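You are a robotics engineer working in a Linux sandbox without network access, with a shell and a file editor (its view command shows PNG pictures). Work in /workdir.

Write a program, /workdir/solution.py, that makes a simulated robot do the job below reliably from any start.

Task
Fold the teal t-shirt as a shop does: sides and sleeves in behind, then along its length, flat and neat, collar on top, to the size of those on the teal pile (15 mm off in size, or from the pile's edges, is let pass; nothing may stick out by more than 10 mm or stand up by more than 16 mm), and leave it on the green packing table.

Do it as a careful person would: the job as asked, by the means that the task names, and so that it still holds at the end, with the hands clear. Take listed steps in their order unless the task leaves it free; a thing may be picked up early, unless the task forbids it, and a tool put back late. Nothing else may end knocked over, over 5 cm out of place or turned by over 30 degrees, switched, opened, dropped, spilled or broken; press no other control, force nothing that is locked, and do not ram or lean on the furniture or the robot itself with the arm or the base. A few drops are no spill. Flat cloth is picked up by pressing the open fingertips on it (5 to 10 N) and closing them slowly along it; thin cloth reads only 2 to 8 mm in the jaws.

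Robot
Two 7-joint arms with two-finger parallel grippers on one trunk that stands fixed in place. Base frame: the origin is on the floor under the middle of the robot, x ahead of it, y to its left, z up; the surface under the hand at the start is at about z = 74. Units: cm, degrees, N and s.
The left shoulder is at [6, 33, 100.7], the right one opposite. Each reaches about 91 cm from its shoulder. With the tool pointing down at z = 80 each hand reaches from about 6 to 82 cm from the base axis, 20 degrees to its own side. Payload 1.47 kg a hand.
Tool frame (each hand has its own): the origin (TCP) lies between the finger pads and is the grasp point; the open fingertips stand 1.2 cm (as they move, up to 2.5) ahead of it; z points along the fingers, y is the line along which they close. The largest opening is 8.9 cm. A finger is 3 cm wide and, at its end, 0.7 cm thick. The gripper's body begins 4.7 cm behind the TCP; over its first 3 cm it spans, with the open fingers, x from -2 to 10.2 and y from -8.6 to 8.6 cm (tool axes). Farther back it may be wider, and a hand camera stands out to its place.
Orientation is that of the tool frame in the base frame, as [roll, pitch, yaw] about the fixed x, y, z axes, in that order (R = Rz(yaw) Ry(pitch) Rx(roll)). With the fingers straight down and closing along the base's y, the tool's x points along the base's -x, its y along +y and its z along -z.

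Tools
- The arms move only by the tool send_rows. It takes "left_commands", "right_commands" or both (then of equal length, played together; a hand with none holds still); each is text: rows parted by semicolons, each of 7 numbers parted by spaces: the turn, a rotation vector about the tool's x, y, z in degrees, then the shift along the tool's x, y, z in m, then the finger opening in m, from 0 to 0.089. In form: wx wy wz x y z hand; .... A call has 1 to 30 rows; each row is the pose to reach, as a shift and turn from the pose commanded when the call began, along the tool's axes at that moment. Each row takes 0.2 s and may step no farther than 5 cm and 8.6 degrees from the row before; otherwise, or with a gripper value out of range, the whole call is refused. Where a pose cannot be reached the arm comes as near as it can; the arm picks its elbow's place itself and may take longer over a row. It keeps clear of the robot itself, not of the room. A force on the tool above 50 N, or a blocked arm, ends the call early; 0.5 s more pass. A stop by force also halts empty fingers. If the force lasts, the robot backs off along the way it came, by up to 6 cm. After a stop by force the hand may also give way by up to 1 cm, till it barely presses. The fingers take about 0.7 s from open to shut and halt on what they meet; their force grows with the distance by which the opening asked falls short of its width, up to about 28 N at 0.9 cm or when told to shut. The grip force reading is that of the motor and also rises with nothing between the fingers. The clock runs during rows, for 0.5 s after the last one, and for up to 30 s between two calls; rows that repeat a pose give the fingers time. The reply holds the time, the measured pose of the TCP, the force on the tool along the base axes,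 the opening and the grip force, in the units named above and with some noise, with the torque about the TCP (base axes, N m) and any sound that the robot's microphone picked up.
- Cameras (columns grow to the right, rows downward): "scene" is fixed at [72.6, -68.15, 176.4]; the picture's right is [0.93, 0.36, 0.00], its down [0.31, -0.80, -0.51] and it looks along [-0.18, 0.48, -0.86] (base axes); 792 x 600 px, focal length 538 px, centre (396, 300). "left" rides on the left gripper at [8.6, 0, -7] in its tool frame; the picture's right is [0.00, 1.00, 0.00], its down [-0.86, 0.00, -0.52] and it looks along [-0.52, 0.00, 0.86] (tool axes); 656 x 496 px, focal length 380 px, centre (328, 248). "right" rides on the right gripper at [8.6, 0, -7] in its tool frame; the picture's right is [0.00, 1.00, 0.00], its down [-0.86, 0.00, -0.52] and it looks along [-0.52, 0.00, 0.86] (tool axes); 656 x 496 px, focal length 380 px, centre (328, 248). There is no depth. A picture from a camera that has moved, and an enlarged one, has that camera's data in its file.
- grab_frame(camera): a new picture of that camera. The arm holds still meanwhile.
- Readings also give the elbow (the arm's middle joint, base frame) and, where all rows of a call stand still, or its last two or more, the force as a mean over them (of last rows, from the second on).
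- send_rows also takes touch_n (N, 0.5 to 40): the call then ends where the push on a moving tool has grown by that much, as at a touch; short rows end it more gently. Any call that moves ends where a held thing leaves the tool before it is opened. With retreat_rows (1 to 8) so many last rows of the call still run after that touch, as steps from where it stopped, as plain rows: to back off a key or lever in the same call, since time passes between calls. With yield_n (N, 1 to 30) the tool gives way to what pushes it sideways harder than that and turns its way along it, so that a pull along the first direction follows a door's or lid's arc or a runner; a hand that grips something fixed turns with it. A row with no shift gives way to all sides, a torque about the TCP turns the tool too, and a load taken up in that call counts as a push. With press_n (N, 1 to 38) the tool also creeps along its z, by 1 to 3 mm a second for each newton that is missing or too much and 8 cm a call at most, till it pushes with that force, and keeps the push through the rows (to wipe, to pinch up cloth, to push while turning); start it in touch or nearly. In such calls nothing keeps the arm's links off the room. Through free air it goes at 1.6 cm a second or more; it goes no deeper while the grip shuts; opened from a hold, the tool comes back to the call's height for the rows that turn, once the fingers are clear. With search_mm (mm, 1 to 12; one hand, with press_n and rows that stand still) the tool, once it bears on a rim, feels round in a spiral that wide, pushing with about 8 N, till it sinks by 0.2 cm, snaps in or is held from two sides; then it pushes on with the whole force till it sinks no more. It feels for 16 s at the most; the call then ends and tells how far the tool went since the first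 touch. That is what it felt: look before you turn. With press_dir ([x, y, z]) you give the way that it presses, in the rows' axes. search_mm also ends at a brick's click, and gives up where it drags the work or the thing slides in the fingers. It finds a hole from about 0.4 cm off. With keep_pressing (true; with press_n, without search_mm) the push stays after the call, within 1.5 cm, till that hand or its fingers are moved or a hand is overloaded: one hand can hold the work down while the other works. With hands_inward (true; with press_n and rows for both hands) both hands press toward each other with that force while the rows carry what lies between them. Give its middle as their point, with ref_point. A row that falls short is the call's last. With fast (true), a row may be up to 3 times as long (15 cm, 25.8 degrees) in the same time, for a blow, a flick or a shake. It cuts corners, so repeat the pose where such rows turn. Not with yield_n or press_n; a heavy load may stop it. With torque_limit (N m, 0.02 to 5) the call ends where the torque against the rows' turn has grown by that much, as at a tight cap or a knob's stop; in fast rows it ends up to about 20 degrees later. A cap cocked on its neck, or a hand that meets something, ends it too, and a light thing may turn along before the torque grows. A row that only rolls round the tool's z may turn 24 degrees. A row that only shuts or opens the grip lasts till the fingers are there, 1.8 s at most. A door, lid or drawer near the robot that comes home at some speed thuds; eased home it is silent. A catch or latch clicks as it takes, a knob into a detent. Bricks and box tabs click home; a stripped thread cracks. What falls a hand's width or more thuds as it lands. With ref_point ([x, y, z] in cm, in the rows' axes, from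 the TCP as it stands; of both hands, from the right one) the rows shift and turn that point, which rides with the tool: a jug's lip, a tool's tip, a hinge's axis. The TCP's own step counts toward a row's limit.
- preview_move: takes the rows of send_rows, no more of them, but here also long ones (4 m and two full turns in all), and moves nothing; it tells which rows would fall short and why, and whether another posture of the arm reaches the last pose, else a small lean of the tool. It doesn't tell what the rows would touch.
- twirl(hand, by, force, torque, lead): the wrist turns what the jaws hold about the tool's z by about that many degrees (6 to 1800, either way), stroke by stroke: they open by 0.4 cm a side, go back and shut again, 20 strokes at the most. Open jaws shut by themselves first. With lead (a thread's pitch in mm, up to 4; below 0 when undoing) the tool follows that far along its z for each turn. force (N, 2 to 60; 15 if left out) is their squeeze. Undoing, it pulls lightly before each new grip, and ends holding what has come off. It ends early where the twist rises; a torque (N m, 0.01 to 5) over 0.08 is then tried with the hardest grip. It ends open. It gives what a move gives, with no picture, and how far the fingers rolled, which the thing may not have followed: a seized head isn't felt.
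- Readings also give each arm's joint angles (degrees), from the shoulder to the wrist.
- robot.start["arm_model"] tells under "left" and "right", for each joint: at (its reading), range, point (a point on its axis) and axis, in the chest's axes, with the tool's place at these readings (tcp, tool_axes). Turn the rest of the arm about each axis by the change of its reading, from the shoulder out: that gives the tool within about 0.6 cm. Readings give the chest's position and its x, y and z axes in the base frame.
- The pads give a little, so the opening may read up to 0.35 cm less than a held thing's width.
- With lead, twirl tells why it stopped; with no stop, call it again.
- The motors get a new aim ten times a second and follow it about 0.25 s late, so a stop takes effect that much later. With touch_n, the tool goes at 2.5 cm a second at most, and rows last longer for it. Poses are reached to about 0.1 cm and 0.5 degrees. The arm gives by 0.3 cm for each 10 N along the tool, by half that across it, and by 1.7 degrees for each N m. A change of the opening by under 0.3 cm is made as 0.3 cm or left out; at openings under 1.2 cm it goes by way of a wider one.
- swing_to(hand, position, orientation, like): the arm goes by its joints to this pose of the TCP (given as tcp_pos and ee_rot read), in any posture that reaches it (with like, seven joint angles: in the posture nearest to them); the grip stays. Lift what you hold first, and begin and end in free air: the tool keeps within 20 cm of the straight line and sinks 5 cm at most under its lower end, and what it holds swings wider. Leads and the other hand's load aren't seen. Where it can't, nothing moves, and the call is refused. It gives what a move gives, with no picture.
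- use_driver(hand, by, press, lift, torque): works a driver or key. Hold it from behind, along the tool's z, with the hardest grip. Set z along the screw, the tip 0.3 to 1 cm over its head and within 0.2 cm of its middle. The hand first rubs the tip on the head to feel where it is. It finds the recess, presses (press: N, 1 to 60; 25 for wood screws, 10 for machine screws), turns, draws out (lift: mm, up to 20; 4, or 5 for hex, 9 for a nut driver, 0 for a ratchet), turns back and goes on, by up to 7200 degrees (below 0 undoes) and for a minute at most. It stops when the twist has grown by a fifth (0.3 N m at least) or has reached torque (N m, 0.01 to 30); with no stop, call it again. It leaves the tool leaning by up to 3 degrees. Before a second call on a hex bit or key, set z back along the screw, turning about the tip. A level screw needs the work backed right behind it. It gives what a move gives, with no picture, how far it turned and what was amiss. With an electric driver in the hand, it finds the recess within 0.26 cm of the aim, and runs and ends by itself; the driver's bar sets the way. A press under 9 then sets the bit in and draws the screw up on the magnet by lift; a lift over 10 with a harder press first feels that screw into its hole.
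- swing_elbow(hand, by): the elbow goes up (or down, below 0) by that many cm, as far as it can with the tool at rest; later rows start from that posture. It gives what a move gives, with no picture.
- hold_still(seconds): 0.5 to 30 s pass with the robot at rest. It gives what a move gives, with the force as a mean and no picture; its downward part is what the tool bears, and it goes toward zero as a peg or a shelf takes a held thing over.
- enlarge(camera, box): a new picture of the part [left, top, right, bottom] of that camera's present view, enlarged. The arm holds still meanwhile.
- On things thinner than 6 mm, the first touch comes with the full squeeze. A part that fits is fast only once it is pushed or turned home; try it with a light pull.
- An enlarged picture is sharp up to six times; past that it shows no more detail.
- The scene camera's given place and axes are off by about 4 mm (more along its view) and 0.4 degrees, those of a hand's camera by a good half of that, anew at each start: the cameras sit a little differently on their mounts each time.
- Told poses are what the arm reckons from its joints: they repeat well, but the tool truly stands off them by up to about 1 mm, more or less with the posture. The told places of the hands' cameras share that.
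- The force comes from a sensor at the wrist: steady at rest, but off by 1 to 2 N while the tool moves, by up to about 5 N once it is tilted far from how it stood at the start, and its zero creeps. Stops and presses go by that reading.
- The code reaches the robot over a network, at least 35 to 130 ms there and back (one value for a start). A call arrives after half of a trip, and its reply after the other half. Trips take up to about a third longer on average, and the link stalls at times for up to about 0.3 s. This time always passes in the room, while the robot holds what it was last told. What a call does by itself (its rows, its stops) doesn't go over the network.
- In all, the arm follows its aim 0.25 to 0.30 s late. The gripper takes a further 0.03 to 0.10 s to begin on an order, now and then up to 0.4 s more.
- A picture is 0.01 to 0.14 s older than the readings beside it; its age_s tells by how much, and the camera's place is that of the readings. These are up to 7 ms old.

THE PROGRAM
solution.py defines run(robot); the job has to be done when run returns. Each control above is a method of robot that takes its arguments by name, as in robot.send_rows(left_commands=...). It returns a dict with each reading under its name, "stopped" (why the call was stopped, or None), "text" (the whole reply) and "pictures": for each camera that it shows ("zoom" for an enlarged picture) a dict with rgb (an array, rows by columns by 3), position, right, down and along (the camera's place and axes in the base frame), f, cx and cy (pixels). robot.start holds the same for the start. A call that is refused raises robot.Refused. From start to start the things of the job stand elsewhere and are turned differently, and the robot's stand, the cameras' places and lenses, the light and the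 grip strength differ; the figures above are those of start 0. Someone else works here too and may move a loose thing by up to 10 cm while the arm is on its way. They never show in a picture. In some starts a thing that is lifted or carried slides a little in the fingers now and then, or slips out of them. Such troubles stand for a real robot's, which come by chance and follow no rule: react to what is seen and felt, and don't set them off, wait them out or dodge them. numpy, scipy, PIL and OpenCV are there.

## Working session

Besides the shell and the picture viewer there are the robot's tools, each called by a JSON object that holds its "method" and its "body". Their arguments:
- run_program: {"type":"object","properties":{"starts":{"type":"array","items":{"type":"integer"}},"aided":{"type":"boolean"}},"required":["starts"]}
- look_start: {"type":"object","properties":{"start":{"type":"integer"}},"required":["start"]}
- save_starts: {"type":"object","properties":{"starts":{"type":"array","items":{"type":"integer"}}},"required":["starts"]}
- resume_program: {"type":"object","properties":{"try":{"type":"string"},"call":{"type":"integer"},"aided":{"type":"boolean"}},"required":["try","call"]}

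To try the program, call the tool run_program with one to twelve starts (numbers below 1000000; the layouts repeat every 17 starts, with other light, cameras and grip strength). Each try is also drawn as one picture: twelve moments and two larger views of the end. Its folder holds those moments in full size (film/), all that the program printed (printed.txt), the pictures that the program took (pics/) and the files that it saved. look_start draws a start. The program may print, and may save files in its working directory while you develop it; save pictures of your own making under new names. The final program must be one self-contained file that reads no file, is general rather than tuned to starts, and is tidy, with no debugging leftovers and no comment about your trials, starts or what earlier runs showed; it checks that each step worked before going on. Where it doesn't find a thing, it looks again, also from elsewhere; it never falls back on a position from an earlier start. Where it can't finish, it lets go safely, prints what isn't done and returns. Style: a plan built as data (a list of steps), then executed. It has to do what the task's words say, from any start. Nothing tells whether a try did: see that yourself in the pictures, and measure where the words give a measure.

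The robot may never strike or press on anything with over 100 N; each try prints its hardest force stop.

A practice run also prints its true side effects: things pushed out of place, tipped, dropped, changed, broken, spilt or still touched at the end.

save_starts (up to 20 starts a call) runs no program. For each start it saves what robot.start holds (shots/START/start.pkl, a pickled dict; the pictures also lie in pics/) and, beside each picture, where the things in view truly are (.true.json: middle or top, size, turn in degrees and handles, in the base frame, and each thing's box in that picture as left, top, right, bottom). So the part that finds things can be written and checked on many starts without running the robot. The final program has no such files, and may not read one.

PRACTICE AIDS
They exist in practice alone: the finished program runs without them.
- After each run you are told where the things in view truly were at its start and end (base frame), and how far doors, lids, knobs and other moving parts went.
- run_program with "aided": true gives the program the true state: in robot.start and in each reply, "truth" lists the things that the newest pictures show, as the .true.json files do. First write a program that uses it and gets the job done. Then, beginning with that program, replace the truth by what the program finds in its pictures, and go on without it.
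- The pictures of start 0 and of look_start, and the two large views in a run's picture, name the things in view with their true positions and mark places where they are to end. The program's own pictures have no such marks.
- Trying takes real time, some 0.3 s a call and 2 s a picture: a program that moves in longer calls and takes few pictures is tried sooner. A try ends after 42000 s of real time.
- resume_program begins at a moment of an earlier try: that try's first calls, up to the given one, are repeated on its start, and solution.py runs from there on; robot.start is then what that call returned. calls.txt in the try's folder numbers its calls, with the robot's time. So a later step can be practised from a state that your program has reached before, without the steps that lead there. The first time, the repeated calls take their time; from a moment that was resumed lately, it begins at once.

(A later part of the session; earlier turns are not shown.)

View /workdir/pics/end.png

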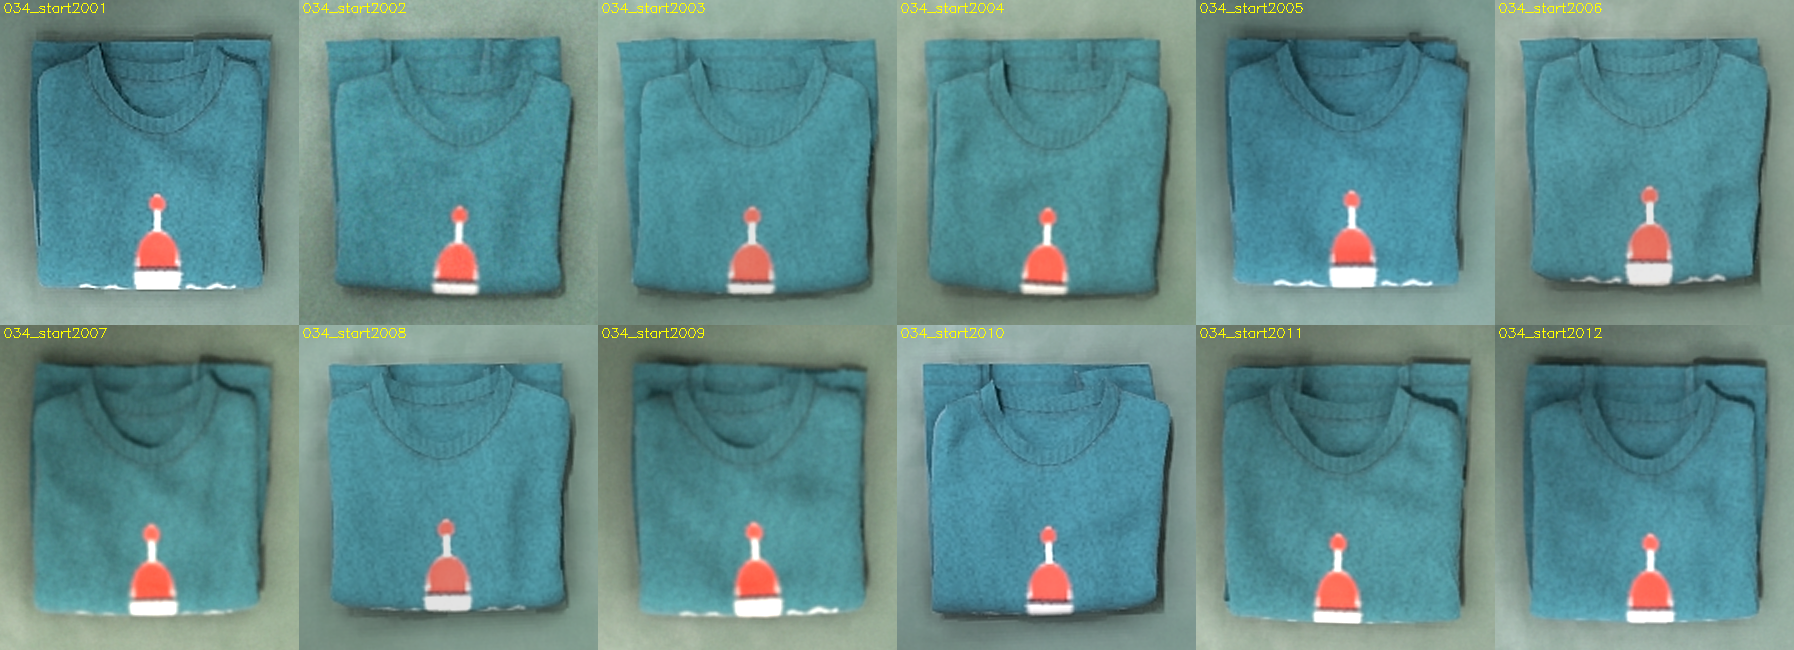

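View /workdir/pics/strip.png

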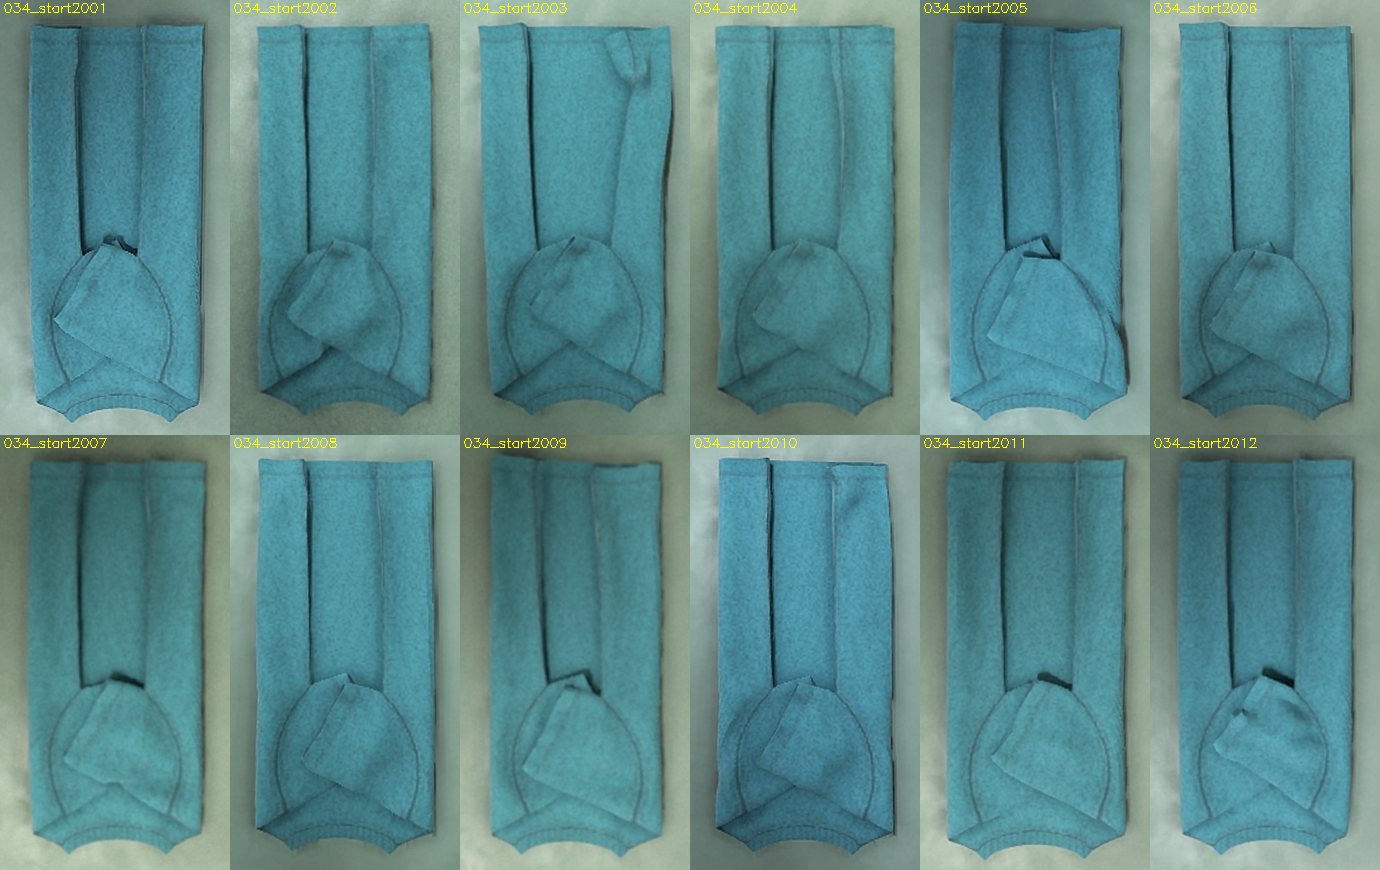

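```bash
cd /workdir && diff dev/main.py solution.py && echo same && ls runs | tail -20 && cat solution.py
```

```text
same
033_start109
033_start111
033_start113
033_start115
033_start12
033_start16
033_start4
033_start6
034_start2001
034_start2002
034_start2003
034_start2004
034_start2005
034_start2006
034_start2007
034_start2008
034_start2009
034_start2010
034_start2011
034_start2012
"""Folds a t-shirt that lies face down on the table to the size of those on the pile.

Lengths are in cm and angles in degrees, in the robot's base frame.
"""
from collections import namedtuple
from contextlib import suppress
from dataclasses import dataclass, replace

import cv2
import numpy as np
from scipy.spatial import cKDTree
from scipy.spatial.transform import Rotation

HANDS = ("left", "right")
TABLE = 74.0
CLOTH = 0.4                 # front and back of the shirt together
WIDE_OPEN = 8.9
PINCH_FORCE = 7.0
PIN_FORCE = 5.0
DRAW_LEAN = 20              # of the hands while they draw the shirt near, to keep the wrists off the arms' limits
STROKE_TILT = 10            # keeps the stroking finger lighter on the cloth than the one that holds it down
CLIMB, DESCENT = 1.0, 0.7   # slopes of a carry at which the hanging cloth neither drags the rest nor goes slack
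HELD = 0.1                  # jaws that read less than this are empty
HOVER = TABLE + 10.0        # fingertip height for a close look before a pinch
SIZE_LEEWAY, EDGE_LEEWAY, HEIGHT_LEEWAY = 1.5, 1.0, 1.6
SPREAD = 0.35               # the sides are folded this much narrower, since they spread when pressed
CREEP = 1.0                 # angle by which the upper half creeps round as it is laid down
ATTEMPTS = 4
WORK_PLACE = (41.5, 12.0)   # both arms reach all round a shirt that has its middle here
PARKED = (40.0, -25.0, 100.0)
ROOMY = {"left": [(50, 20, 102), (55, 32, 108)], "right": [(45, -20, 102), (50, -32, 108)]}

# Joint angles that choose the arms' postures.
SIDE_BY_SIDE = {"left": (20, 0, 0, 110, 0, 70, 110), "right": (20, -10, 0, 115, 0, 75, -70)}
LEFT_ELBOW_OUT = {-5: (-20, 57, 80, 105, -55, 75, 70), 31: (-80, 62, 97, 130, -64, 77, 48)}

Pose = namedtuple("Pose", "position rotation opening")
Step = namedtuple("Step", "name action check")


class Halt(Exception):
    """The job cannot go on."""


class Again(Halt):
    """The step has to begin anew, with a fresh look."""


@dataclass(frozen=True)
class Style:
    """How one part of the shirt is pinched, carried over and laid down."""
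    opening: float   # of the jaws as they are set down
    lap: float       # how far the outer finger stands in from the edge
    tilt: float      # of the hand in the pinch, so that both fingers bear on cloth of uneven thickness
    least: float     # the jaws read at least this on a good catch
    arc: float       # height of the way over
    slack: float     # cloth that the bends take up
    lean: float      # of the hand at the end, away from the fold
    pin: float       # how far behind the place of release one finger holds the cloth down for smoothing
    sweep: float     # how far from it the other finger strokes the pinched edge out


HEM = Style(opening=3.0, lap=0.0, tilt=0, least=0.12, arc=2.3, slack=0.5, lean=10, pin=1.6, sweep=5.5)
CUFF = Style(opening=3.0, lap=0.35, tilt=0, least=0.32, arc=5.0, slack=1.7, lean=0, pin=4.0, sweep=7.5)
SHOULDER = Style(opening=4.1, lap=1.1, tilt=-6, least=0.12, arc=8.0, slack=0.3, lean=0, pin=5.0, sweep=8.8)
SHOULDER_INSET = 0.6        # from the side of the folded strip to the grip
CUFF_SHARE = 0.76           # place of the grip along the cuff, from its lower corner
BACK_TO_BACK = {"left": (1, 0), "right": (-1, 180)}   # each hand's side of the folded strip, and its yaw


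@dataclass
class Grip:
    """A place on the shirt's edge for one hand."""
    edge: np.ndarray
    inward: np.ndarray
    style: Style
    yaw: float       # the hand's yaw is kept near this
    top: float       # height of the cloth there

    @property
    def point(self):
        """The spot under the inner finger, which stays still in the pinch."""
        return self.edge + self.inward * (self.style.opening + self.style.lap)


# ---------------------------------------------------------------- geometry

def unit(a):
    a = np.asarray(a, float)
    return a / np.linalg.norm(a)


def turned(a, degrees):
    c, s = np.cos(np.radians(degrees)), np.sin(np.radians(degrees))
    return np.array([c * a[0] - s * a[1], s * a[0] + c * a[1]])


def angle_from(a, b):
    return np.degrees(np.arctan2(a[0] * b[1] - a[1] * b[0], a @ b))


class Frame:
    """The shirt's own axes: from the middle of the hem, u across (away from the robot), v to the collar."""

    def __init__(self, origin, v):
        self.origin, self.v = np.array(origin, float), unit(v)
        self.u = turned(self.v, 90 if self.v[1] < 0 else -90)

    def along(self, a):
        return a[0] * self.u + a[1] * self.v

    def at(self, a):
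        return self.origin + self.along(a)

    def local(self, points):
        return (np.asarray(points) - self.origin) @ np.array([self.u, self.v]).T


def down(yaw, lean=(0, 0)):
    """Fingers down, the tool's x at this yaw, the top of the hand leaning toward (x, y) by degrees."""
    upright = Rotation.from_euler("xyz", [180, 0, yaw], degrees=True)
    return Rotation.from_rotvec([-lean[1], lean[0], 0], degrees=True) * upright


def finger_pose(point, z, ahead, yaw, opening, lean=0.0, finger=0, gap=None):
    """The pose with the jaws closing along `ahead` and a fingertip at point and z.

    finger is 1 for the one ahead, -1 for the one behind and 0 for the middle between them;
    gap is how far apart they really are, where that is not the opening asked.
    """
    gap = opening if gap is None else gap
    square = angle_from(np.array([1.0, 0.0]), ahead) + 90
    rotation = down(yaw + (square - yaw + 90) % 180 - 90, lean * ahead)
    closing = rotation.apply([0, 1, 0])
    closing *= np.sign(closing[:2] @ ahead)
    reach = 2.5 - 1.3 * (gap / WIDE_OPEN) ** 2
    position = np.array([*point, z]) - closing * finger * gap / 2 - rotation.apply([0, 0, reach])
    return Pose(position, rotation, opening)


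def farthest(points, direction):
    score = points @ unit(direction)
    return points[score > score.max() - 0.06].mean(0)


def fit_edge(points, low, high):
    """(a, b) of the line u = a + b v through the points with v between low and high."""
    points = points[(points[:, 1] > low) & (points[:, 1] < high)]
    if len(points) < 10:
        raise Halt("an edge of the shirt is not where it should be")
    for _ in range(3):
        b, a = np.polyfit(points[:, 1], points[:, 0], 1)
        miss = np.abs(points[:, 0] - a - b * points[:, 1])
        points = points[miss <= max(0.15, np.percentile(miss, 80))]
    return a, b


def area(outline):
    return cv2.contourArea(outline.astype(np.float32))


def centroid(outline):
    m = cv2.moments(outline.astype(np.float32))
    return np.array([m["m10"], m["m01"]]) / m["m00"]


# ---------------------------------------------------------------- seeing

def to_plane(picture, pixels, z):
    rays = picture["along"] + ((pixels[:, :1] - picture["cx"]) * picture["right"]
                               + (pixels[:, 1:] - picture["cy"]) * picture["down"]) / picture["f"]
    return (picture["position"] + rays * (z - picture["position"][2]) / rays[:, 2:])[:, :2]


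def to_pixels(picture, points):
    offset = points - picture["position"]
    scale = picture["f"] / (offset @ picture["along"])
    return np.stack([picture["cx"] + scale * (offset @ picture["right"]),
                     picture["cy"] + scale * (offset @ picture["down"])], -1)


def teal_mask(picture):
    """Teal is told from the green table by its blueness, split between the two for each picture."""
    r, g, b = cv2.split(cv2.GaussianBlur(picture["rgb"].astype(np.float32), (0, 0), 1.0))
    tint = (b - r) / (b + r + 24)
    values = tint[(g > 1.08 * r) & (g > 30)]
    if values.size < 500 or np.ptp(np.percentile(values, [2, 99.5])) < 0.12:
        return np.zeros(tint.shape, np.uint8)
    cut = np.percentile(values, [2, 99.5]).mean()
    for _ in range(8):
        cut = (np.median(values[values < cut]) + np.median(values[values >= cut])) / 2
    mask = ((tint > cut) & (g > 1.15 * r)).astype(np.uint8)
    return cv2.morphologyEx(mask, cv2.MORPH_OPEN, np.ones((3, 3), np.uint8))


def teal_contours(picture):
    """The outlines of teal things in pixels, the largest first."""
    soft = cv2.GaussianBlur(teal_mask(picture) * 255, (0, 0), 0.8)
    fine = (cv2.resize(soft, None, fx=3, fy=3) > 127).astype(np.uint8)
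    found = cv2.findContours(fine, cv2.RETR_EXTERNAL, cv2.CHAIN_APPROX_NONE)[0]
    found = [(c[:, 0] + 0.5) / 3 for c in found]
    return sorted((c for c in found if area(c) > 600), key=area, reverse=True)


def in_clear_view(picture, pixels, opening):
    """Which pixels lie neither at the picture's border nor where the fingers show."""
    rows, columns = picture["rgb"].shape[:2]
    x, y = pixels.T
    inside = (x > 3) & (x < columns - 3) & (y > 3) & (y < rows - 3)
    below = (y - picture["cy"]) / picture["f"]
    if opening < WIDE_OPEN:
        return inside & (below < 0.06)
    return inside & ((below < 0.15) | (np.abs(x - picture["cx"]) / picture["f"] < 0.34))


def height_map(pictures, points, heights):
    """The height at each point of a 1 mm grid: that at which two views of the weave agree best."""
    def blur(image, sigma):
        return cv2.GaussianBlur(image, (0, 0), sigma)

    greys = [np.log(p["rgb"].astype(np.float32).mean(2) + 8) for p in pictures]
    scores = []
    for z in heights:
        level = np.dstack([points, np.full(points.shape[:2], z)])
        views = []
        for picture, grey in zip(pictures, greys):
            where = (to_pixels(picture, level) - 0.5).astype(np.float32)
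            view = cv2.remap(grey, where, None, cv2.INTER_CUBIC, borderMode=cv2.BORDER_REPLICATE)
            view = blur(view, 0.8) - blur(view, 4)
            views.append(view / np.sqrt(blur(view * view, 3) + 1e-5))
        a, b = views
        scores.append(blur(a * b, 5) / np.sqrt(blur(a * a, 5) * blur(b * b, 5) + 1e-9))
    scores = np.array(scores)
    return np.where(scores.max(0) > 0.4, heights[scores.argmax(0)], np.nan)


def grid(frame, us, vs):
    u, v = np.meshgrid(np.arange(*us, 0.1), np.arange(*vs, 0.1))
    return frame.origin + u[..., None] * frame.u + v[..., None] * frame.v


def bumps(pictures, frame, width, length):
    """The places where the folded shirt stands up too far above its general level."""
    points = grid(frame, (1.2 - width / 2, width / 2 - 1.2), (2.2, length - 1.5))
    heights = height_map(pictures, points, TABLE + np.arange(0, 6.5, 0.1))
    if np.isnan(heights).mean() > 0.5:
        raise Halt("the shirt's height could not be seen")
    high = (np.nan_to_num(heights) > np.nanmedian(heights) + HEIGHT_LEEWAY - 0.2).astype(np.uint8)
    count, labels = cv2.connectedComponents(cv2.morphologyEx(high, cv2.MORPH_OPEN, np.ones((13, 13), np.uint8)))
    return [points[labels == label].mean(0) for label in range(1, count)]


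def open_shirt_frame(outline):
    """The axes of the open shirt: its line of symmetry, pointing to the end with the sleeves."""
    middle = centroid(outline)
    tree, some = cKDTree(outline - middle), outline[::12] - middle

    def mismatch(angle):
        across = turned((1, 0), angle)
        return tree.query(some - 2 * np.outer(some @ across, across))[0].mean()

    angle = min(np.arange(-90, 90, 1.0), key=mismatch)
    angle = min(angle + np.arange(-1, 1, 0.1), key=mismatch)
    frame = Frame(middle, turned((0, 1), angle))
    local = frame.local(outline)
    if local[np.argmax(np.abs(local[:, 0])), 1] < 0:
        frame = Frame(middle, -frame.v)
    return from_hem(frame, outline)


def from_hem(frame, outline):
    """The same axes with their origin moved onto the hem."""
    u, v = frame.local(outline).T
    return Frame(frame.at((0, np.median(v[(np.abs(u) < 6) & (v < v.min() + 5)]))), frame.v)


def edge_frame(frame, outline, offsets, share):
    """Axes near the given ones, set by straight sides that lie at these u for this share of the length."""
    for _ in range(2):
        frame = from_hem(Frame(centroid(outline), frame.v), outline)
        local = frame.local(outline)
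        lines = [fit_edge(local[local[:, 0] * u > 0], 3, share * local[:, 1].max()) for u in offsets]
        a, b = np.mean(lines, 0)
        frame = from_hem(Frame(frame.at((a - np.mean(offsets), 0)), frame.along((b, 1))), outline)
    return frame


def packet_frame(frame, outline):
    """The axes of the folded shirt, along the sides of the smallest box round it."""
    middle, _, angle = cv2.minAreaRect(outline.astype(np.float32))
    v = max((turned((1, 0), angle + turn) for turn in range(0, 360, 90)), key=lambda axis: axis @ frame.v)
    return from_hem(Frame(middle, v), outline)


def measures(frame, outline):
    """The width and length of the folded shirt, and how far anything sticks out of that."""
    u, v = frame.local(outline).T
    body = (v > 2) & (v < v.max() - 3)
    near, far = np.median(u[body & (u < 0)]), np.median(u[body & (u > 0)])
    length = np.percentile(v[(u > near + 1) & (u < far - 1) & (v > v.max() / 2)], 75)
    return far - near, length, max(near - u.min(), u.max() - far, -v.min(), v.max() - length)


def hem_side(local):
    """The place on the shirt's side just above the hem's corner at u > 0."""
    corner = farthest(local, (1, -1))
    a, b = fit_edge(local[local[:, 0] > corner[0] - 2], corner[1] + 1, corner[1] + 6)
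    return np.array([a + b * (corner[1] + 2), corner[1] + 2])


def cuff_side(local):
    """The place on the cuff at u > 0, and the way from there into the sleeve."""
    tip = farthest(local, (1, 0.3))
    sleeve = local[local[:, 0] > 0.77 * tip[0]]
    low = farthest(sleeve, (0.26, -1))
    if tip[1] - low[1] < 3:
        return tip, np.array([-1.0, 0.0])
    inward = turned(unit(tip - low), 90)
    cuff = sleeve[np.linalg.norm(sleeve - low - CUFF_SHARE * (tip - low), axis=1).argsort()[:40]].mean(0)
    return cuff, inward


def side_grips(frame, outline, side, line):
    """The grips by the hem's corner and on the cuff of the near (-1) or far (1) side, if they lie beyond this u."""
    flip = np.array([side, 1.0])
    local = frame.local(outline) * flip
    parts = [(hem_side(local), np.array([-1.0, 0.0]), HEM), (*cuff_side(local[local[:, 1] > 10]), CUFF)]
    grips = [Grip(frame.at(edge * flip), frame.along(inward * flip), style, 90, TABLE + CLOTH) for edge, inward, style in parts]
    hands = HANDS if frame.v[1] < 0 else HANDS[::-1]
    return {hand: g for hand, g in zip(hands, grips) if frame.local(g.point)[0] * side > line + 0.7}


def shoulder_grips(frame, outline):
    """The grips on the two shoulders, for hands that stand back to back."""
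    local = frame.local(outline)
    length = local[:, 1].max()
    sides = local[(local[:, 1] > length - 7) & (local[:, 1] < length - 4), 0]
    local = local[local[:, 1] > length - 5]
    grips = {}
    for hand, (side, yaw) in BACK_TO_BACK.items():
< truncated lines 363-528 >
...th the axes set anew by its straight sides."""
        outline = self.shirt_outline(self.frame.at((2, self.length / 2)), 480, TABLE + 0.5)
        self.frame = edge_frame(self.frame, outline, offsets, share)
        return outline

    def find_by_far_side(self):
        return self.find_sides([self.half_hem], 0.45)

    def find_by_near_fold(self):
        return self.find_sides([-self.half_width], 0.85)

    def find_strip(self):
        return self.find_sides([-self.half_width, self.half_width], 0.87)

    def find_packet(self):
        outline = self.shirt_outline(self.frame.at((0, self.length / 4)), 220, TABLE + 1.4)
        self.frame = packet_frame(self.frame, outline)
        return outline

    # Handling

    def hover(self, grips):
        self.arms.must_move({hand: finger_pose(g.point, HOVER, g.inward, g.yaw, g.style.opening, finger=1)
                             for hand, g in grips.items()})

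    def pinch(self, grips):
        """Presses the fingertips on the cloth and draws the outer finger to the inner one."""
        def pose(g, above, gap, opening):
            start = finger_pose(g.point, g.top + above, g.inward, g.yaw, g.style.opening, g.style.tilt, finger=1)
            return Pose(start.position + (*g.inward * (g.style.opening - gap) / 2, 0), start.rotation, opening)

        self.arms.must_move(*[{hand: pose(g, above, g.style.opening, g.style.opening) for hand, g in grips.items()}
                              for above in (2.0, 1.0, 0.0)])
        tracks = {}
        for hand, g in grips.items():
            wide = g.style.opening
            steps = [(wide + 0.1, wide), (wide + 0.05, wide), (wide, wide),
                     *[(gap, gap) for gap in np.linspace(wide, 1.3, 4)], (0.7, 0.0), (0.4, 0.0)]
            tracks[hand] = [pose(g, 0.0, gap, opening) for gap, opening in steps]
        self.arms.play(tracks, press_n=PINCH_FORCE)

    def take(self, grips, outline):
        """Pinches the cloth at the grips and lifts it a little, again where a hand misses."""
        taken, wanted = {}, dict(grips)
        for attempt in range(4):
            self.hover(wanted)
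            shifts = {hand: local_shift(self.arms.picture(hand), outline, grips[hand]) for hand in wanted}
            if any(shift is None for shift in shifts.values()):
                raise Again("the shirt does not lie as it was seen")
            if attempt == 0:
                self.frame = Frame(self.frame.origin + np.mean(list(shifts.values()), 0), self.frame.v)
            wanted = {hand: replace(g, edge=grips[hand].edge + shifts[hand]) for hand, g in wanted.items()}
            self.pinch(wanted)
            self.arms.move(*[{hand: self.holding(g, g.point, g.top + 0.9, g.inward) for hand, g in wanted.items()}] * 2)
            for hand, g in list(wanted.items()):
                if self.arms.gap(hand) >= (g.style.least if attempt < 2 else HELD):
                    taken[hand] = wanted.pop(hand)
                else:
                    wanted[hand] = replace(g, style=replace(g.style, opening=g.style.opening + 0.3))
            if not wanted:
                return taken
            self.arms.move({hand: finger_pose(g.point, g.top + 0.9, g.inward, g.yaw, g.style.opening, finger=1)
                            for hand, g in wanted.items()})
        raise Again("the cloth could not be pinched")

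    def carry(self, grips, ways, **options):
        """Moves with the cloth in the jaws. If a hand loses it on the way, the other takes its part back."""
        if self.arms.move(*ways, **options):
            return
        if all(self.arms.gap(hand) >= HELD for hand in grips):
            raise Halt(f"an arm did not arrive ({self.arms.state['stopped'] or 'out of reach'})")
        hand = next(iter(grips))
        passed = np.argmin([np.linalg.norm(way[hand].position - self.arms.pose(hand).position) for way in ways])
        if passed > 0.7 * len(ways):
            self.arms.must_move(*ways[passed:], **options)
            return
        self.arms.move(*ways[passed::-1], {hand: self.holding(g, g.point, g.top + 0.9, g.inward) for hand, g in grips.items()})
        raise Again("the cloth slipped out of a hand")

    @staticmethod
    def holding(grip, point, z, ahead, lean=0.0):
        return finger_pose(point, z, ahead, grip.yaw, 0.0, lean, finger=1, gap=0.4)

    def fold(self, grips, line, across, beds, lean=0.0):
        """Carries the held edge over the line through a point, in the direction across, and strokes it flat.

        beds are the heights of what each hand lays its part on; lean is that of the hands at the outset.
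        """
        count = max(12, int(max((line - g.point) @ across for g in grips.values()) * 1.4))
        ways, ends = [{} for _ in range(count)], {}
        for hand, g in grips.items():
            span = 2 * (line - g.point) @ across - g.style.slack
            skew = angle_from(across, g.inward)
            for way, t in zip(ways, np.arange(1, count + 1) / count):
                share = (t + (1 - np.cos(np.pi * t)) / 2) / 2
                point, ahead = g.point + across * span * share, turned(across, skew * (1 - 2 * share))
                rise = min(g.style.arc, CLIMB * span * share, DESCENT * span * (1 - share))
                z = (g.top + 0.9) * (1 - share) + (beds[hand] + 1.0) * share + rise
                way[hand] = self.holding(g, point, z, ahead, lean * (1 - t) + g.style.lean * t)
            ends[hand] = point, ahead
        self.carry(grips, ways)
        self.release(grips, ends, beds)

    def release(self, grips, ends, beds):
        """Opens the jaws, pins the cloth with the finger nearer the fold and strokes the edge out with the other."""
        def pose(hand, back, z, opening, lean):
            point, ahead = ends[hand]
            return finger_pose(point - ahead * back, z, ahead, grips[hand].yaw, opening, lean, finger=-1)

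        def pinning(above, share):
            return {hand: pose(hand, g.style.pin, (TABLE + beds[hand]) / 2 + 0.3 + above,
                               1.3 + (g.style.sweep - 1.3) * share, -STROKE_TILT) for hand, g in grips.items()}

        off = [{hand: pose(hand, back, beds[hand] + above, opening, g.style.lean) for hand, g in grips.items()}
               for back, above, opening in ((0.4, 1.1, 2.0), (1.0, 1.3, 3.0), (1.0, 2.5, 3.0), (1.0, 4.5, 3.0))]
        self.arms.must_move(*off, pinning(4.6, 0), pinning(2.0, 0), pinning(0, 0))
        stroke = [pinning(0, share) for share in (0, 0, *np.linspace(0, 1, 12))]
        self.arms.play({hand: [way[hand] for way in stroke] for hand in grips}, press_n=PIN_FORCE)
        self.arms.must_move(pinning(2.0, 1), pinning(5.0, 1))

    def pat(self, spots):
        """Presses straight down on each spot in turn, with the left hand."""
        self.arms.move(*[{"left": finger_pose(spot, TABLE + height, self.frame.u, 90, 2.4)}
                         for spot in spots for height in (5.0, 2.5, 1.2, 1.2, 2.5, 5.0)])

    def let_go(self):
        """Sets down whatever is held, opens the jaws and takes the hands up."""
        arms = self.arms
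        shut = {hand: arms.pose(hand) for hand in HANDS if arms.opening[hand] == 0}
        low = {hand: pose._replace(position=np.array([*pose.position[:2], min(pose.position[2], TABLE + 5.0)]))
               for hand, pose in shut.items()}
        if low:
            arms.move(low)
            arms.move(*[{hand: arms.pose(hand)._replace(opening=4.0) for hand in low}] * 3)
        arms.rise()

    # The steps of the plan

    def measure_pile(self):
        found = self.search("right", [(38, -26), (45, -35), (35, -15)], 38, TABLE + 3, (180, 600))
        if found is None:
            raise Halt("the pile is not in sight")
        middle = centroid(found[1])
        pictures = [self.view("right", middle + (dx, -4), 38) for dx in (-4, 4, 0)]
        heights = height_map(pictures[:2], grid(Frame(middle, (0, 1)), (-5, 5), (-5, 5)), TABLE + np.arange(0, 12, 0.15))
        if np.isnan(heights).mean() > 0.5:
            raise Halt("the pile's height could not be seen")
        rim = np.nanmedian(heights) - 1.0
        outline = min((to_plane(pictures[2], c, rim) for c in teal_contours(pictures[2])),
                      key=lambda o: np.linalg.norm(centroid(o) - middle))
        self.pile_size = sorted(cv2.minAreaRect(outline.astype(np.float32))[1])
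        self.pile_edge = outline[:, 1].max()
        self.half_width = (self.pile_size[0] - SPREAD) / 2

    def check_pile(self):
        width, length = self.pile_size
        if width < 12 or length > 2 * width:
            raise Again("what was measured is not the shape of a folded shirt")
        print(f"Those on the pile measure {width:.1f} x {length:.1f} cm.")

    def take_side(self, outline, side):
        grips = side_grips(self.frame, outline, side, self.half_width)
        if list(grips) == ["right"]:
            self.arms.swing("left", ROOMY["left"][1], down(90), SIDE_BY_SIDE["left"])
        return grips and self.take(grips, outline)

    def draw_to_work_place(self, grips):
        """Draws the open shirt toward the robot by its near side, square and clear of the pile."""
        frame, half = self.frame, self.length / 2
        middle, sign = frame.at((0, half)), np.sign(frame.v[1])
        pull = max(middle[0] - WORK_PLACE[0], 2.0)
        y = max(WORK_PLACE[1] + sign * 0.75, self.pile_edge + half + (4.5 if sign > 0 else 2.5))
        y = np.clip(y, middle[1] - 0.4 * pull, middle[1] + 0.4 * pull)
        self.frame = goal = Frame((middle[0] - pull, y - sign * half), (0, sign))
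        turn = angle_from(frame.v, goal.v)
        grips = {hand: replace(g, edge=goal.at(frame.local(g.edge)), inward=turned(g.inward, turn)) for hand, g in grips.items()}
        self.carry(grips, [{hand: self.holding(g, g.point, g.top + 0.9, g.inward, DRAW_LEAN) for hand, g in grips.items()}], step=1.5)
        return grips

    def fold_near_side(self):
        if self.frame is None:
            outline = self.shirt_outline((48, 12), 900, TABLE + 0.35)
            self.frame = open_shirt_frame(outline)
            local = self.frame.local(outline)
            self.half_hem, self.length = hem_side(local)[0], local[:, 1].max()
        else:
            outline = self.find_by_far_side()
        grips, lean = self.take_side(outline, -1), 0
        if len(grips) == 2:
            grips, lean = self.draw_to_work_place(grips), DRAW_LEAN
        if grips:
            self.fold(grips, self.frame.at((-self.half_width, 0)), self.frame.u, dict.fromkeys(grips, TABLE + CLOTH), lean)

    def check_near_side(self):
        outline = self.find_by_far_side()
        if side_grips(self.frame, outline, -1, self.half_width):
            raise Again("a part of the near side still lies out")

    def fold_far_side(self):
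        grips = self.take_side(self.find_by_near_fold(), 1)
        beds = {hand: TABLE + CLOTH * (1 if self.frame.local(g.edge)[1] < 10 else 2) for hand, g in grips.items()}
        if grips:
            self.fold(grips, self.frame.at((self.half_width, 0)), -self.frame.u, beds)

    def check_far_side(self):
        outline = self.find_by_near_fold()
        if side_grips(self.frame, outline, 1, self.half_width):
            raise Again("a part of the far side still lies out")
        width = measures(self.frame, outline)[0]
        if abs(width - self.pile_size[0]) > 2 * SIZE_LEEWAY:
            raise Halt(f"the shirt has come out {width:.1f} cm wide")

    def fold_length(self):
        outline = self.find_strip()
        length = self.frame.local(outline)[:, 1].max()
        grips = shoulder_grips(self.frame, outline)
        x, y = grips["left"].point
        posture = [np.interp(y, list(LEFT_ELBOW_OUT), joint) for joint in zip(*LEFT_ELBOW_OUT.values())]
        self.arms.swing("left", (x + 4, y, 94), down(0), posture)
        self.arms.must_move({"right": Pose(np.array([*grips["right"].point - (3, 0), 92]), down(180), SHOULDER.opening)})
        grips = self.take(grips, outline)
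        self.fold(grips, self.frame.at((0, length / 2)), turned(-self.frame.v, -CREEP), dict.fromkeys(grips, TABLE + 3 * CLOTH))

    def check_length(self):
        outline = self.find_packet()
        share = self.frame.local(outline)[:, 1].max() / self.length
        if share > 0.9:
            raise Again("the shirt still lies at its full length")
        if share > 0.62:
            raise Halt("the collar end does not lie on the hem")

    def pat_flat(self):
        outline = self.find_packet()
        width, length, _ = measures(self.frame, outline)
        side = np.linspace(2.8, length - 2.6, 4)
        rows = [(1.8 - width / 2, side), (0.0, np.linspace(length - 3.2, 3.5, 3)), (width / 2 - 1.8, side)]
        self.pat([self.frame.at(spot) for spot in self.bumps or [(u, v) for u, vs in rows for v in vs]])

    def check_flat(self):
        outline = self.find_packet()
        width, length, _ = measures(self.frame, outline)
        pictures = [self.view("left", self.frame.at((0, length / 2)) + (dx, -3), 34) for dx in (-4, 4)]
        self.bumps = [self.frame.local(bump) for bump in bumps(pictures, self.frame, width, length)]
        if self.bumps:
            raise Again("a part of the shirt stands up")

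    def clear_away(self):
        self.let_go()

    def check_size(self):
        outline = self.find_packet()
        width, length, out = measures(self.frame, outline)
        print(f"The shirt measures {width:.1f} x {length:.1f} cm; it sticks out by {out:.1f} cm at most.")
        if np.abs(np.subtract(sorted((width, length)), self.pile_size)).max() > SIZE_LEEWAY or out > EDGE_LEEWAY:
            raise Halt("the shirt is folded, but not as neatly to size as asked")


PLAN = [
    Step("measure the pile", Job.measure_pile, Job.check_pile),
    Step("fold in the near side and sleeve", Job.fold_near_side, Job.check_near_side),
    Step("fold in the far side and sleeve", Job.fold_far_side, Job.check_far_side),
    Step("fold the collar end over onto the hem", Job.fold_length, Job.check_length),
    Step("pat it flat", Job.pat_flat, Job.check_flat),
    Step("leave it at the pile's size, with the hands clear", Job.clear_away, Job.check_size),
]


def perform(job, step):
    """Does a step until its check is passed, a few times at most."""
    for remaining in reversed(range(ATTEMPTS)):
        try:
            step.action(job)
            step.check(job)
            return
        except Again as reason:
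            if not remaining:
                raise
            print(f"Looking again: {reason}.")
            job.let_go()


def run(robot):
    job = Job(robot)
    for index, step in enumerate(PLAN):
        try:
            perform(job, step)
        except (Halt, robot.Refused) as trouble:
            print(f"Stopped: {trouble}. Not done: {'; '.join(step.name for step in PLAN[index:])}.")
            with suppress(Halt, robot.Refused):
                job.let_go()
            return
    print("The shirt is folded.")
```

```bash
cd /workdir && cat runs/034_start2003/printed.txt && ls runs/034_start2003 runs/034_start2003/pics && cut -c1-160 runs/034_start2003/calls.txt | head -150
```

```text
Those on the pile measure 17.5 x 18.9 cm.
Looking again: the shirt does not lie as it was seen.
The shirt measures 18.6 x 19.3 cm; it sticks out by 0.7 cm at most.
The shirt is folded.
runs/034_start2003:
calls.txt
film
film.png
pics
printed.txt
solution.py

runs/034_start2003/pics:
000_left.json
000_left.png
000_right.json
000_right.png
000_scene.json
000_scene.png
003_right.json
003_right.png
005_right.json
005_right.png
008_right.json
008_right.png
010_right.json
010_right.png
014_left.json
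014_left.png
016_left.json
016_left.png
017_right.json
017_right.png
035_left.json
035_left.png
037_left.json
037_left.png
039_left.json
039_left.png
040_right.json
040_right.png
048_right.json
048_right.png
056_left.json
056_left.png
059_left.json
059_left.png
060_right.json
060_right.png
076_left.json
076_left.png
078_left.json
078_left.png
083_left.json
083_left.png
084_right.json
084_right.png
100_left.json
100_left.png
102_left.json
102_left.png
111_left.json
111_left.png
113_left.json
113_left.png
115_left.json
115_left.png
118_left.json
118_left.png
1 2.0 s swing_to
2 3.2 s send_rows
3 3.3 s grab_frame
4 4.8 s send_rows
5 4.8 s grab_frame
6 6.3 s send_rows
7 6.3 s grab_frame
8 7.6 s send_rows
9 7.7 s grab_frame
10 10.6 s swing_to
11 11.8 s send_rows
12 11.9 s grab_frame
13 15.4 s send_rows
14 15.5 s grab_frame
15 15.6 s grab_frame
16 17.8 s send_rows
17 20.2 s send_rows
18 22.0 s send_rows
19 23.8 s send_rows
20 27.4 s send_rows
21 29.8 s send_rows
22 33.3 s send_rows
23 34.3 s send_rows
24 35.5 s send_rows
25 37.8 s swing_to
26 40.5 s swing_to
27 41.7 s send_rows
28 41.8 s grab_frame
29 43.0 s send_rows
30 43.1 s grab_frame
31 46.4 s send_rows
32 46.4 s grab_frame
33 46.6 s grab_frame
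34 48.8 s send_rows
35 51.2 s send_rows
36 52.2 s send_rows
37 53.5 s send_rows
38 54.7 s send_rows
39 54.8 s grab_frame
40 55.6 s send_rows
41 57.2 s send_rows
42 59.4 s send_rows
43 61.5 s swing_to
44 63.4 s swing_to
45 64.6 s send_rows
46 64.7 s grab_frame
47 67.9 s send_rows
48 68.0 s grab_frame
49 68.2 s grab_frame
50 70.4 s send_rows
51 72.8 s send_rows
52 73.8 s send_rows
53 77.2 s send_rows
54 79.7 s send_rows
55 83.7 s send_rows
56 84.8 s send_rows
57 86.0 s send_rows
58 87.6 s swing_to
59 89.5 s swing_to
60 90.7 s send_rows
61 90.8 s grab_frame
62 92.1 s send_rows
63 92.2 s grab_frame
64 94.7 s swing_to
65 98.5 s send_rows
66 100.5 s send_rows
67 100.6 s grab_frame
68 100.7 s grab_frame
69 102.2 s send_rows
70 104.6 s send_rows
71 106.4 s send_rows
72 110.6 s send_rows
73 112.8 s send_rows
74 116.8 s send_rows
75 118.0 s send_rows
76 119.2 s send_rows
77 121.1 s swing_to
78 123.7 s swing_to
79 124.9 s send_rows
80 125.0 s grab_frame
81 126.2 s send_rows
82 126.3 s grab_frame
83 132.6 s send_rows
84 138.8 s send_rows
85 145.0 s send_rows
86 146.4 s send_rows
87 148.2 s swing_to
88 149.4 s send_rows
89 149.4 s grab_frame
90 151.0 s swing_to
91 151.1 s grab_frame
92 152.5 s send_rows
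93 152.6 s grab_frame
94 154.1 s swing_to
95 154.2 s grab_frame
```

```bash
cd /workdir && sed -n 360,532p solution.py; cat dev/mont.py; cat dev/ev.py
```

```text
        shift = (seen - outline[nearest])[miss <= np.percentile(miss, 90)].mean(0)
    return shift if np.median(miss) < 0.3 and np.linalg.norm(shift) < 1.5 else None


# ---------------------------------------------------------------- moving

class Arms:
    """The robot's two arms, moved through poses in the base frame."""

    def __init__(self, robot):
        self.robot, self.state = robot, robot.start
        self.opening = {hand: min(WIDE_OPEN, self.gap(hand)) for hand in HANDS}

    def gap(self, hand):
        return self.state[hand + "_finger_gap"]

    def pose(self, hand):
        return Pose(np.array(self.state[hand + "_tcp_pos"], float),
                    Rotation.from_euler("xyz", self.state[hand + "_ee_rot"], degrees=True), self.opening[hand])

    def picture(self, camera):
        picture = self.robot.grab_frame(camera=camera)["pictures"][camera]
        return {key: np.array(value) if isinstance(value, (list, tuple)) else value for key, value in picture.items()}

    def swing(self, hand, position, rotation, posture):
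        """Goes to a pose in the posture nearest to the given one; by a roomier place if there is no direct way."""
        def go(position, rotation, posture):
            self.state = self.robot.swing_to(
                hand=hand, position=[float(v) for v in position], like=[float(v) for v in posture],
                orientation=[float(v) for v in rotation.as_euler("xyz", degrees=True)])

        for detour in (None, *ROOMY[hand]):
            try:
                if detour:
                    go(detour, self.pose(hand).rotation, self.state[hand + "_joint angles"])
                    go(detour, rotation, posture)
                return go(position, rotation, posture)
            except self.robot.Refused:
                continue
        raise Halt(f"the {hand} arm finds no way")

    def rows(self, hand, poses):
        here = self.pose(hand)
        back = here.rotation.inv()
        rows = [(*(back * p.rotation).as_rotvec(degrees=True), *back.apply(p.position - here.position) / 100,
                 p.opening / 100) for p in poses]
        return "; ".join(" ".join(f"{value:.5f}" for value in row) for row in rows)

    def play(self, tracks, **options):
        """Plays one pose a row for each hand; tells whether all hands arrived."""
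        count = len(next(iter(tracks.values())))
        for part in np.array_split(np.arange(count), -(-count // 30)):
            commands = {hand + "_commands": self.rows(hand, [track[i] for i in part]) for hand, track in tracks.items()}
            self.state = self.robot.send_rows(**commands, **options)
            for hand, track in tracks.items():
                self.opening[hand] = track[part[-1]].opening
            misses = [np.linalg.norm(self.pose(hand).position - track[part[-1]].position) for hand, track in tracks.items()]
            if self.state["stopped"] or max(misses) > 1.0:
                return False
        return True

    def move(self, *ways, step=4.5):
        """Goes straight from way to way, each a dict of poses by hand; tells whether all hands arrived."""
        now = {hand: self.pose(hand) for hand in HANDS if any(hand in way for way in ways)}
        tracks = {hand: [] for hand in now}
        for way in ways:
            goal = {**now, **way}
            turns = {hand: (now[hand].rotation.inv() * goal[hand].rotation).as_rotvec(degrees=True) for hand in now}
            count = int(max(max(np.linalg.norm(goal[hand].position - now[hand].position) / step,
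                                np.linalg.norm(turns[hand]) / 7.5) for hand in now)) + 1
            for hand, (position, rotation, opening) in now.items():
                for t in np.arange(1, count + 1) / count:
                    tracks[hand].append(Pose(position + (goal[hand].position - position) * t,
                                             rotation * Rotation.from_rotvec(turns[hand] * t, degrees=True),
                                             opening + (goal[hand].opening - opening) * t))
            now = goal
        return self.play(tracks)

    def must_move(self, *ways, **options):
        if not self.move(*ways, **options):
            raise Halt(f"an arm did not arrive ({self.state['stopped'] or 'out of reach'})")

    def rise(self, z=92.0):
        """Takes each hand that is lower straight up to this height."""
        low = {hand: self.pose(hand) for hand in HANDS if self.pose(hand).position[2] < z - 1}
        for hand, pose in low.items():
            shoulder = np.array([6.0, 33.0 if hand == "left" else -33.0])
            out = pose.position[:2] - shoulder
            place = shoulder + unit(out) * np.clip(np.linalg.norm(out), 32, 62)
            low[hand] = pose._replace(position=np.array([*place, z]))
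        if low:
            self.move(low)


# ---------------------------------------------------------------- the job

class Job:
    def __init__(self, robot):
        self.arms = Arms(robot)
        self.pile_size = self.pile_edge = None
        self.frame = self.half_hem = self.half_width = self.length = None
        self.bumps = []

    # Looking

    def view(self, hand, place, height):
        """A picture from this height over the table, with the place clear of the fingers."""
        arms = self.arms
        pose = Pose(np.array([place[0], place[1] - 3.0, TABLE + height - 10.0]), down(90, (0, -22)), WIDE_OPEN)
        here = arms.pose(hand)
        near = np.linalg.norm(here.position - pose.position) < 14 and (here.rotation.inv() * pose.rotation).magnitude() < 0.2
        if not near:
            arms.rise()
            arms.swing(hand, pose.position, pose.rotation, SIDE_BY_SIDE[hand])
        if near or arms.opening[hand] < WIDE_OPEN:
            arms.move(*[{hand: pose}] * 3)
        return arms.picture(hand)

    def search(self, hand, places, height, z, areas):
        """A picture and the whole outline in it of a teal thing with such an area; None if there is none."""
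        for place in places:
            for _ in range(3):
                picture = self.view(hand, place, height)
                found = [(c, to_plane(picture, c, z)) for c in teal_contours(picture)]
                found = [(c, outline) for c, outline in found if areas[0] / 2 < area(outline) < areas[1]]
                if not found:
                    break
                pixels, outline = min(found, key=lambda item: np.linalg.norm(centroid(item[1]) - place))
                if in_clear_view(picture, pixels, WIDE_OPEN).all() and area(outline) > areas[0]:
                    return picture, outline
                place = (outline.min(0) + outline.max(0)) / 2 - (0, 3)
        return None

    def park_right(self):
        self.arms.rise()
        if self.arms.pose("right").position[1] > PARKED[1] + 5:
            self.arms.swing("right", PARKED, down(90), SIDE_BY_SIDE["right"])

    def shirt_outline(self, place, least, z):
        self.park_right()
        found = self.search("left", [place, (50, 20), (45, 0)], 53, z, (least, 2200))
        if found is None:
            raise Halt("the shirt is not in sight")
        return found[1]

    def find_sides(self, offsets, share):
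        """The outline of the partly folded shirt, with the axes set anew by its straight sides."""
        outline = self.shirt_outline(self.frame.at((2, self.length / 2)), 480, TABLE + 0.5)
        self.frame = edge_frame(self.frame, outline, offsets, share)
        return outline

    def find_by_far_side(self):
        return self.find_sides([self.half_hem], 0.45)

    def find_by_near_fold(self):
        return self.find_sides([-self.half_width], 0.85)

    def find_strip(self):
        return self.find_sides([-self.half_width, self.half_width], 0.87)

    def find_packet(self):
        outline = self.shirt_outline(self.frame.at((0, self.length / 4)), 220, TABLE + 1.4)
        self.frame = packet_frame(self.frame, outline)
        return outline

    # Handling

    def hover(self, grips):
        self.arms.must_move({hand: finger_pose(g.point, HOVER, g.inward, g.yaw, g.style.opening, finger=1)
                             for hand, g in grips.items()})

    def pinch(self, grips):
        """Presses the fingertips on the cloth and draws the outer finger to the inner one."""
import sys,glob,os
from PIL import Image, ImageDraw
# mont.py cols width run:idx,idx ...   (idx = order among the program's pictures; negative from the end; none = all)
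cols=int(sys.argv[1]); w=int(sys.argv[2]); fs=[]
for a in sys.argv[3:]:
    r,_,ids=a.partition(':')
    runs=sorted(glob.glob(f'/workdir/runs/{r}')) or sorted(glob.glob(f'/workdir/runs/{r}*'))
    for run in runs:
        al=[f for f in sorted(glob.glob(f'{run}/pics/*.png')) if '/000_' not in f]
        for i in (ids.split(',') if ids else range(len(al))):
            try: fs.append(al[int(i)])
            except ValueError: fs.append(sorted(glob.glob(f'{run}/{i}'))[0])
            except IndexError: fs.append(None)
h=int(w*.757); W=Image.new('RGB',(w*cols,h*((len(fs)+cols-1)//cols)))
for j,f in enumerate(fs):
    if not f: continue
    im=Image.open(f).convert('RGB'); k=min(w/im.width,h/im.height); im=im.resize((int(im.width*k),int(im.height*k)),Image.LANCZOS); ImageDraw.Draw(im).text((4,4),f.split('/')[3]+' '+os.path.basename(f),fill=(255,255,0)); W.paste(im,((j%cols)*w,(j//cols)*h))
W.save('/workdir/pics/m.png'); print(W.size)
import sys,glob,json,os; sys.path[:0]=['/workdir/dev']
import numpy as np, cv2, main as S
from PIL import Image
def load(f):
    p={k:np.array(v) if isinstance(v,list) else v for k,v in json.load(open(f[:-4]+'.json')).items()}; p['rgb']=np.array(Image.open(f).convert('RGB')); return p
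def biggest(p,z):
    os_=[S.to_plane(p,c,z) for c in S.teal_contours(p)]; return min(os_,key=lambda o:np.linalg.norm(S.centroid(o)-(41.5,12)))
out=[];strips=[]
for run in sorted(sum((glob.glob('/workdir/runs/'+a) for a in sys.argv[1:]),[])):
    fs=sorted(glob.glob(run+'/pics/*_left.png')); P=[load(f) for f in fs]
    pair=[p for p in P if 105<p['position'][2]<110][-2:]; high=[p for p in P if p['position'][2]>120]
    ol=biggest(high[-1],75.2); F=S.packet_frame(S.Frame((0,0),(0,1 if S.centroid(ol)[1]<12 else -1)),ol)
    G=S.grid(F,(-11.5,11.5),(-3,22)); H=S.height_map(pair,G,np.arange(73.,79.6,.1))
    Z=cv2.medianBlur(np.where(np.isnan(H),74.3,H).astype(np.float32),5)
    w,l,o=S.measures(F,ol); L=F.local(ol); u,v=np.meshgrid(np.arange(-11.5,11.5,.1),np.arange(-3,22,.1))
    ins=(np.abs(u)<w/2-.9)&(v>1)&(v<l-1); top=cv2.morphologyEx(Z,cv2.MORPH_OPEN,np.ones((9,9),np.uint8))[ins].max(); med=np.median(Z[ins])
    print(os.path.basename(run),f'body {w:.1f}x{l:.1f} box {np.ptp(L[:,0]):.1f}x{np.ptp(L[:,1]):.1f} out {o:.1f} median {med-74:.1f} up {top-med:.1f}')
    k=1.3; G2=cv2.resize(G,None,fx=k,fy=k); p=high[-1] if '-w' in sys.argv else pair[0]
    ims=[cv2.remap(p['rgb'],(S.to_pixels(p,np.dstack([G2,np.full(G2.shape[:2],75.4)]))-.5).astype(np.float32),None,cv2.INTER_CUBIC) for p in [p]]
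    im=np.clip(ims[0]*(150/np.percentile(ims[0][...,1],70)),0,255).astype(np.uint8); cv2.putText(im,os.path.basename(run),(3,12),0,.45,(255,255,0),1); out.append(im)
    p=[p for p in high if 560<S.area(biggest(p,74.6))<800][-1]; F2=S.edge_frame(F,biggest(p,74.6),[-8.6,8.6],.87); G=S.grid(F2,(-11.5,11.5),(-2.5,41))
    im=cv2.remap(p['rgb'],(S.to_pixels(p,np.dstack([G,np.full(G.shape[:2],75.)]))-.5).astype(np.float32),None,cv2.INTER_CUBIC)
    im=np.clip(im*(150/np.percentile(im[...,1],70)),0,255).astype(np.uint8); cv2.putText(im,os.path.basename(run),(3,12),0,.45,(255,255,0),1); strips.append(im)
for name,o in(('end',out),('strip',strips)):
    n=min(6,len(o)); o+=[o[0]*0]*(-len(o)%n); Image.fromarray(np.vstack([np.hstack(o[i:i+n]) for i in range(0,len(o),n)])).save(f'/workdir/pics/{name}.png')
```

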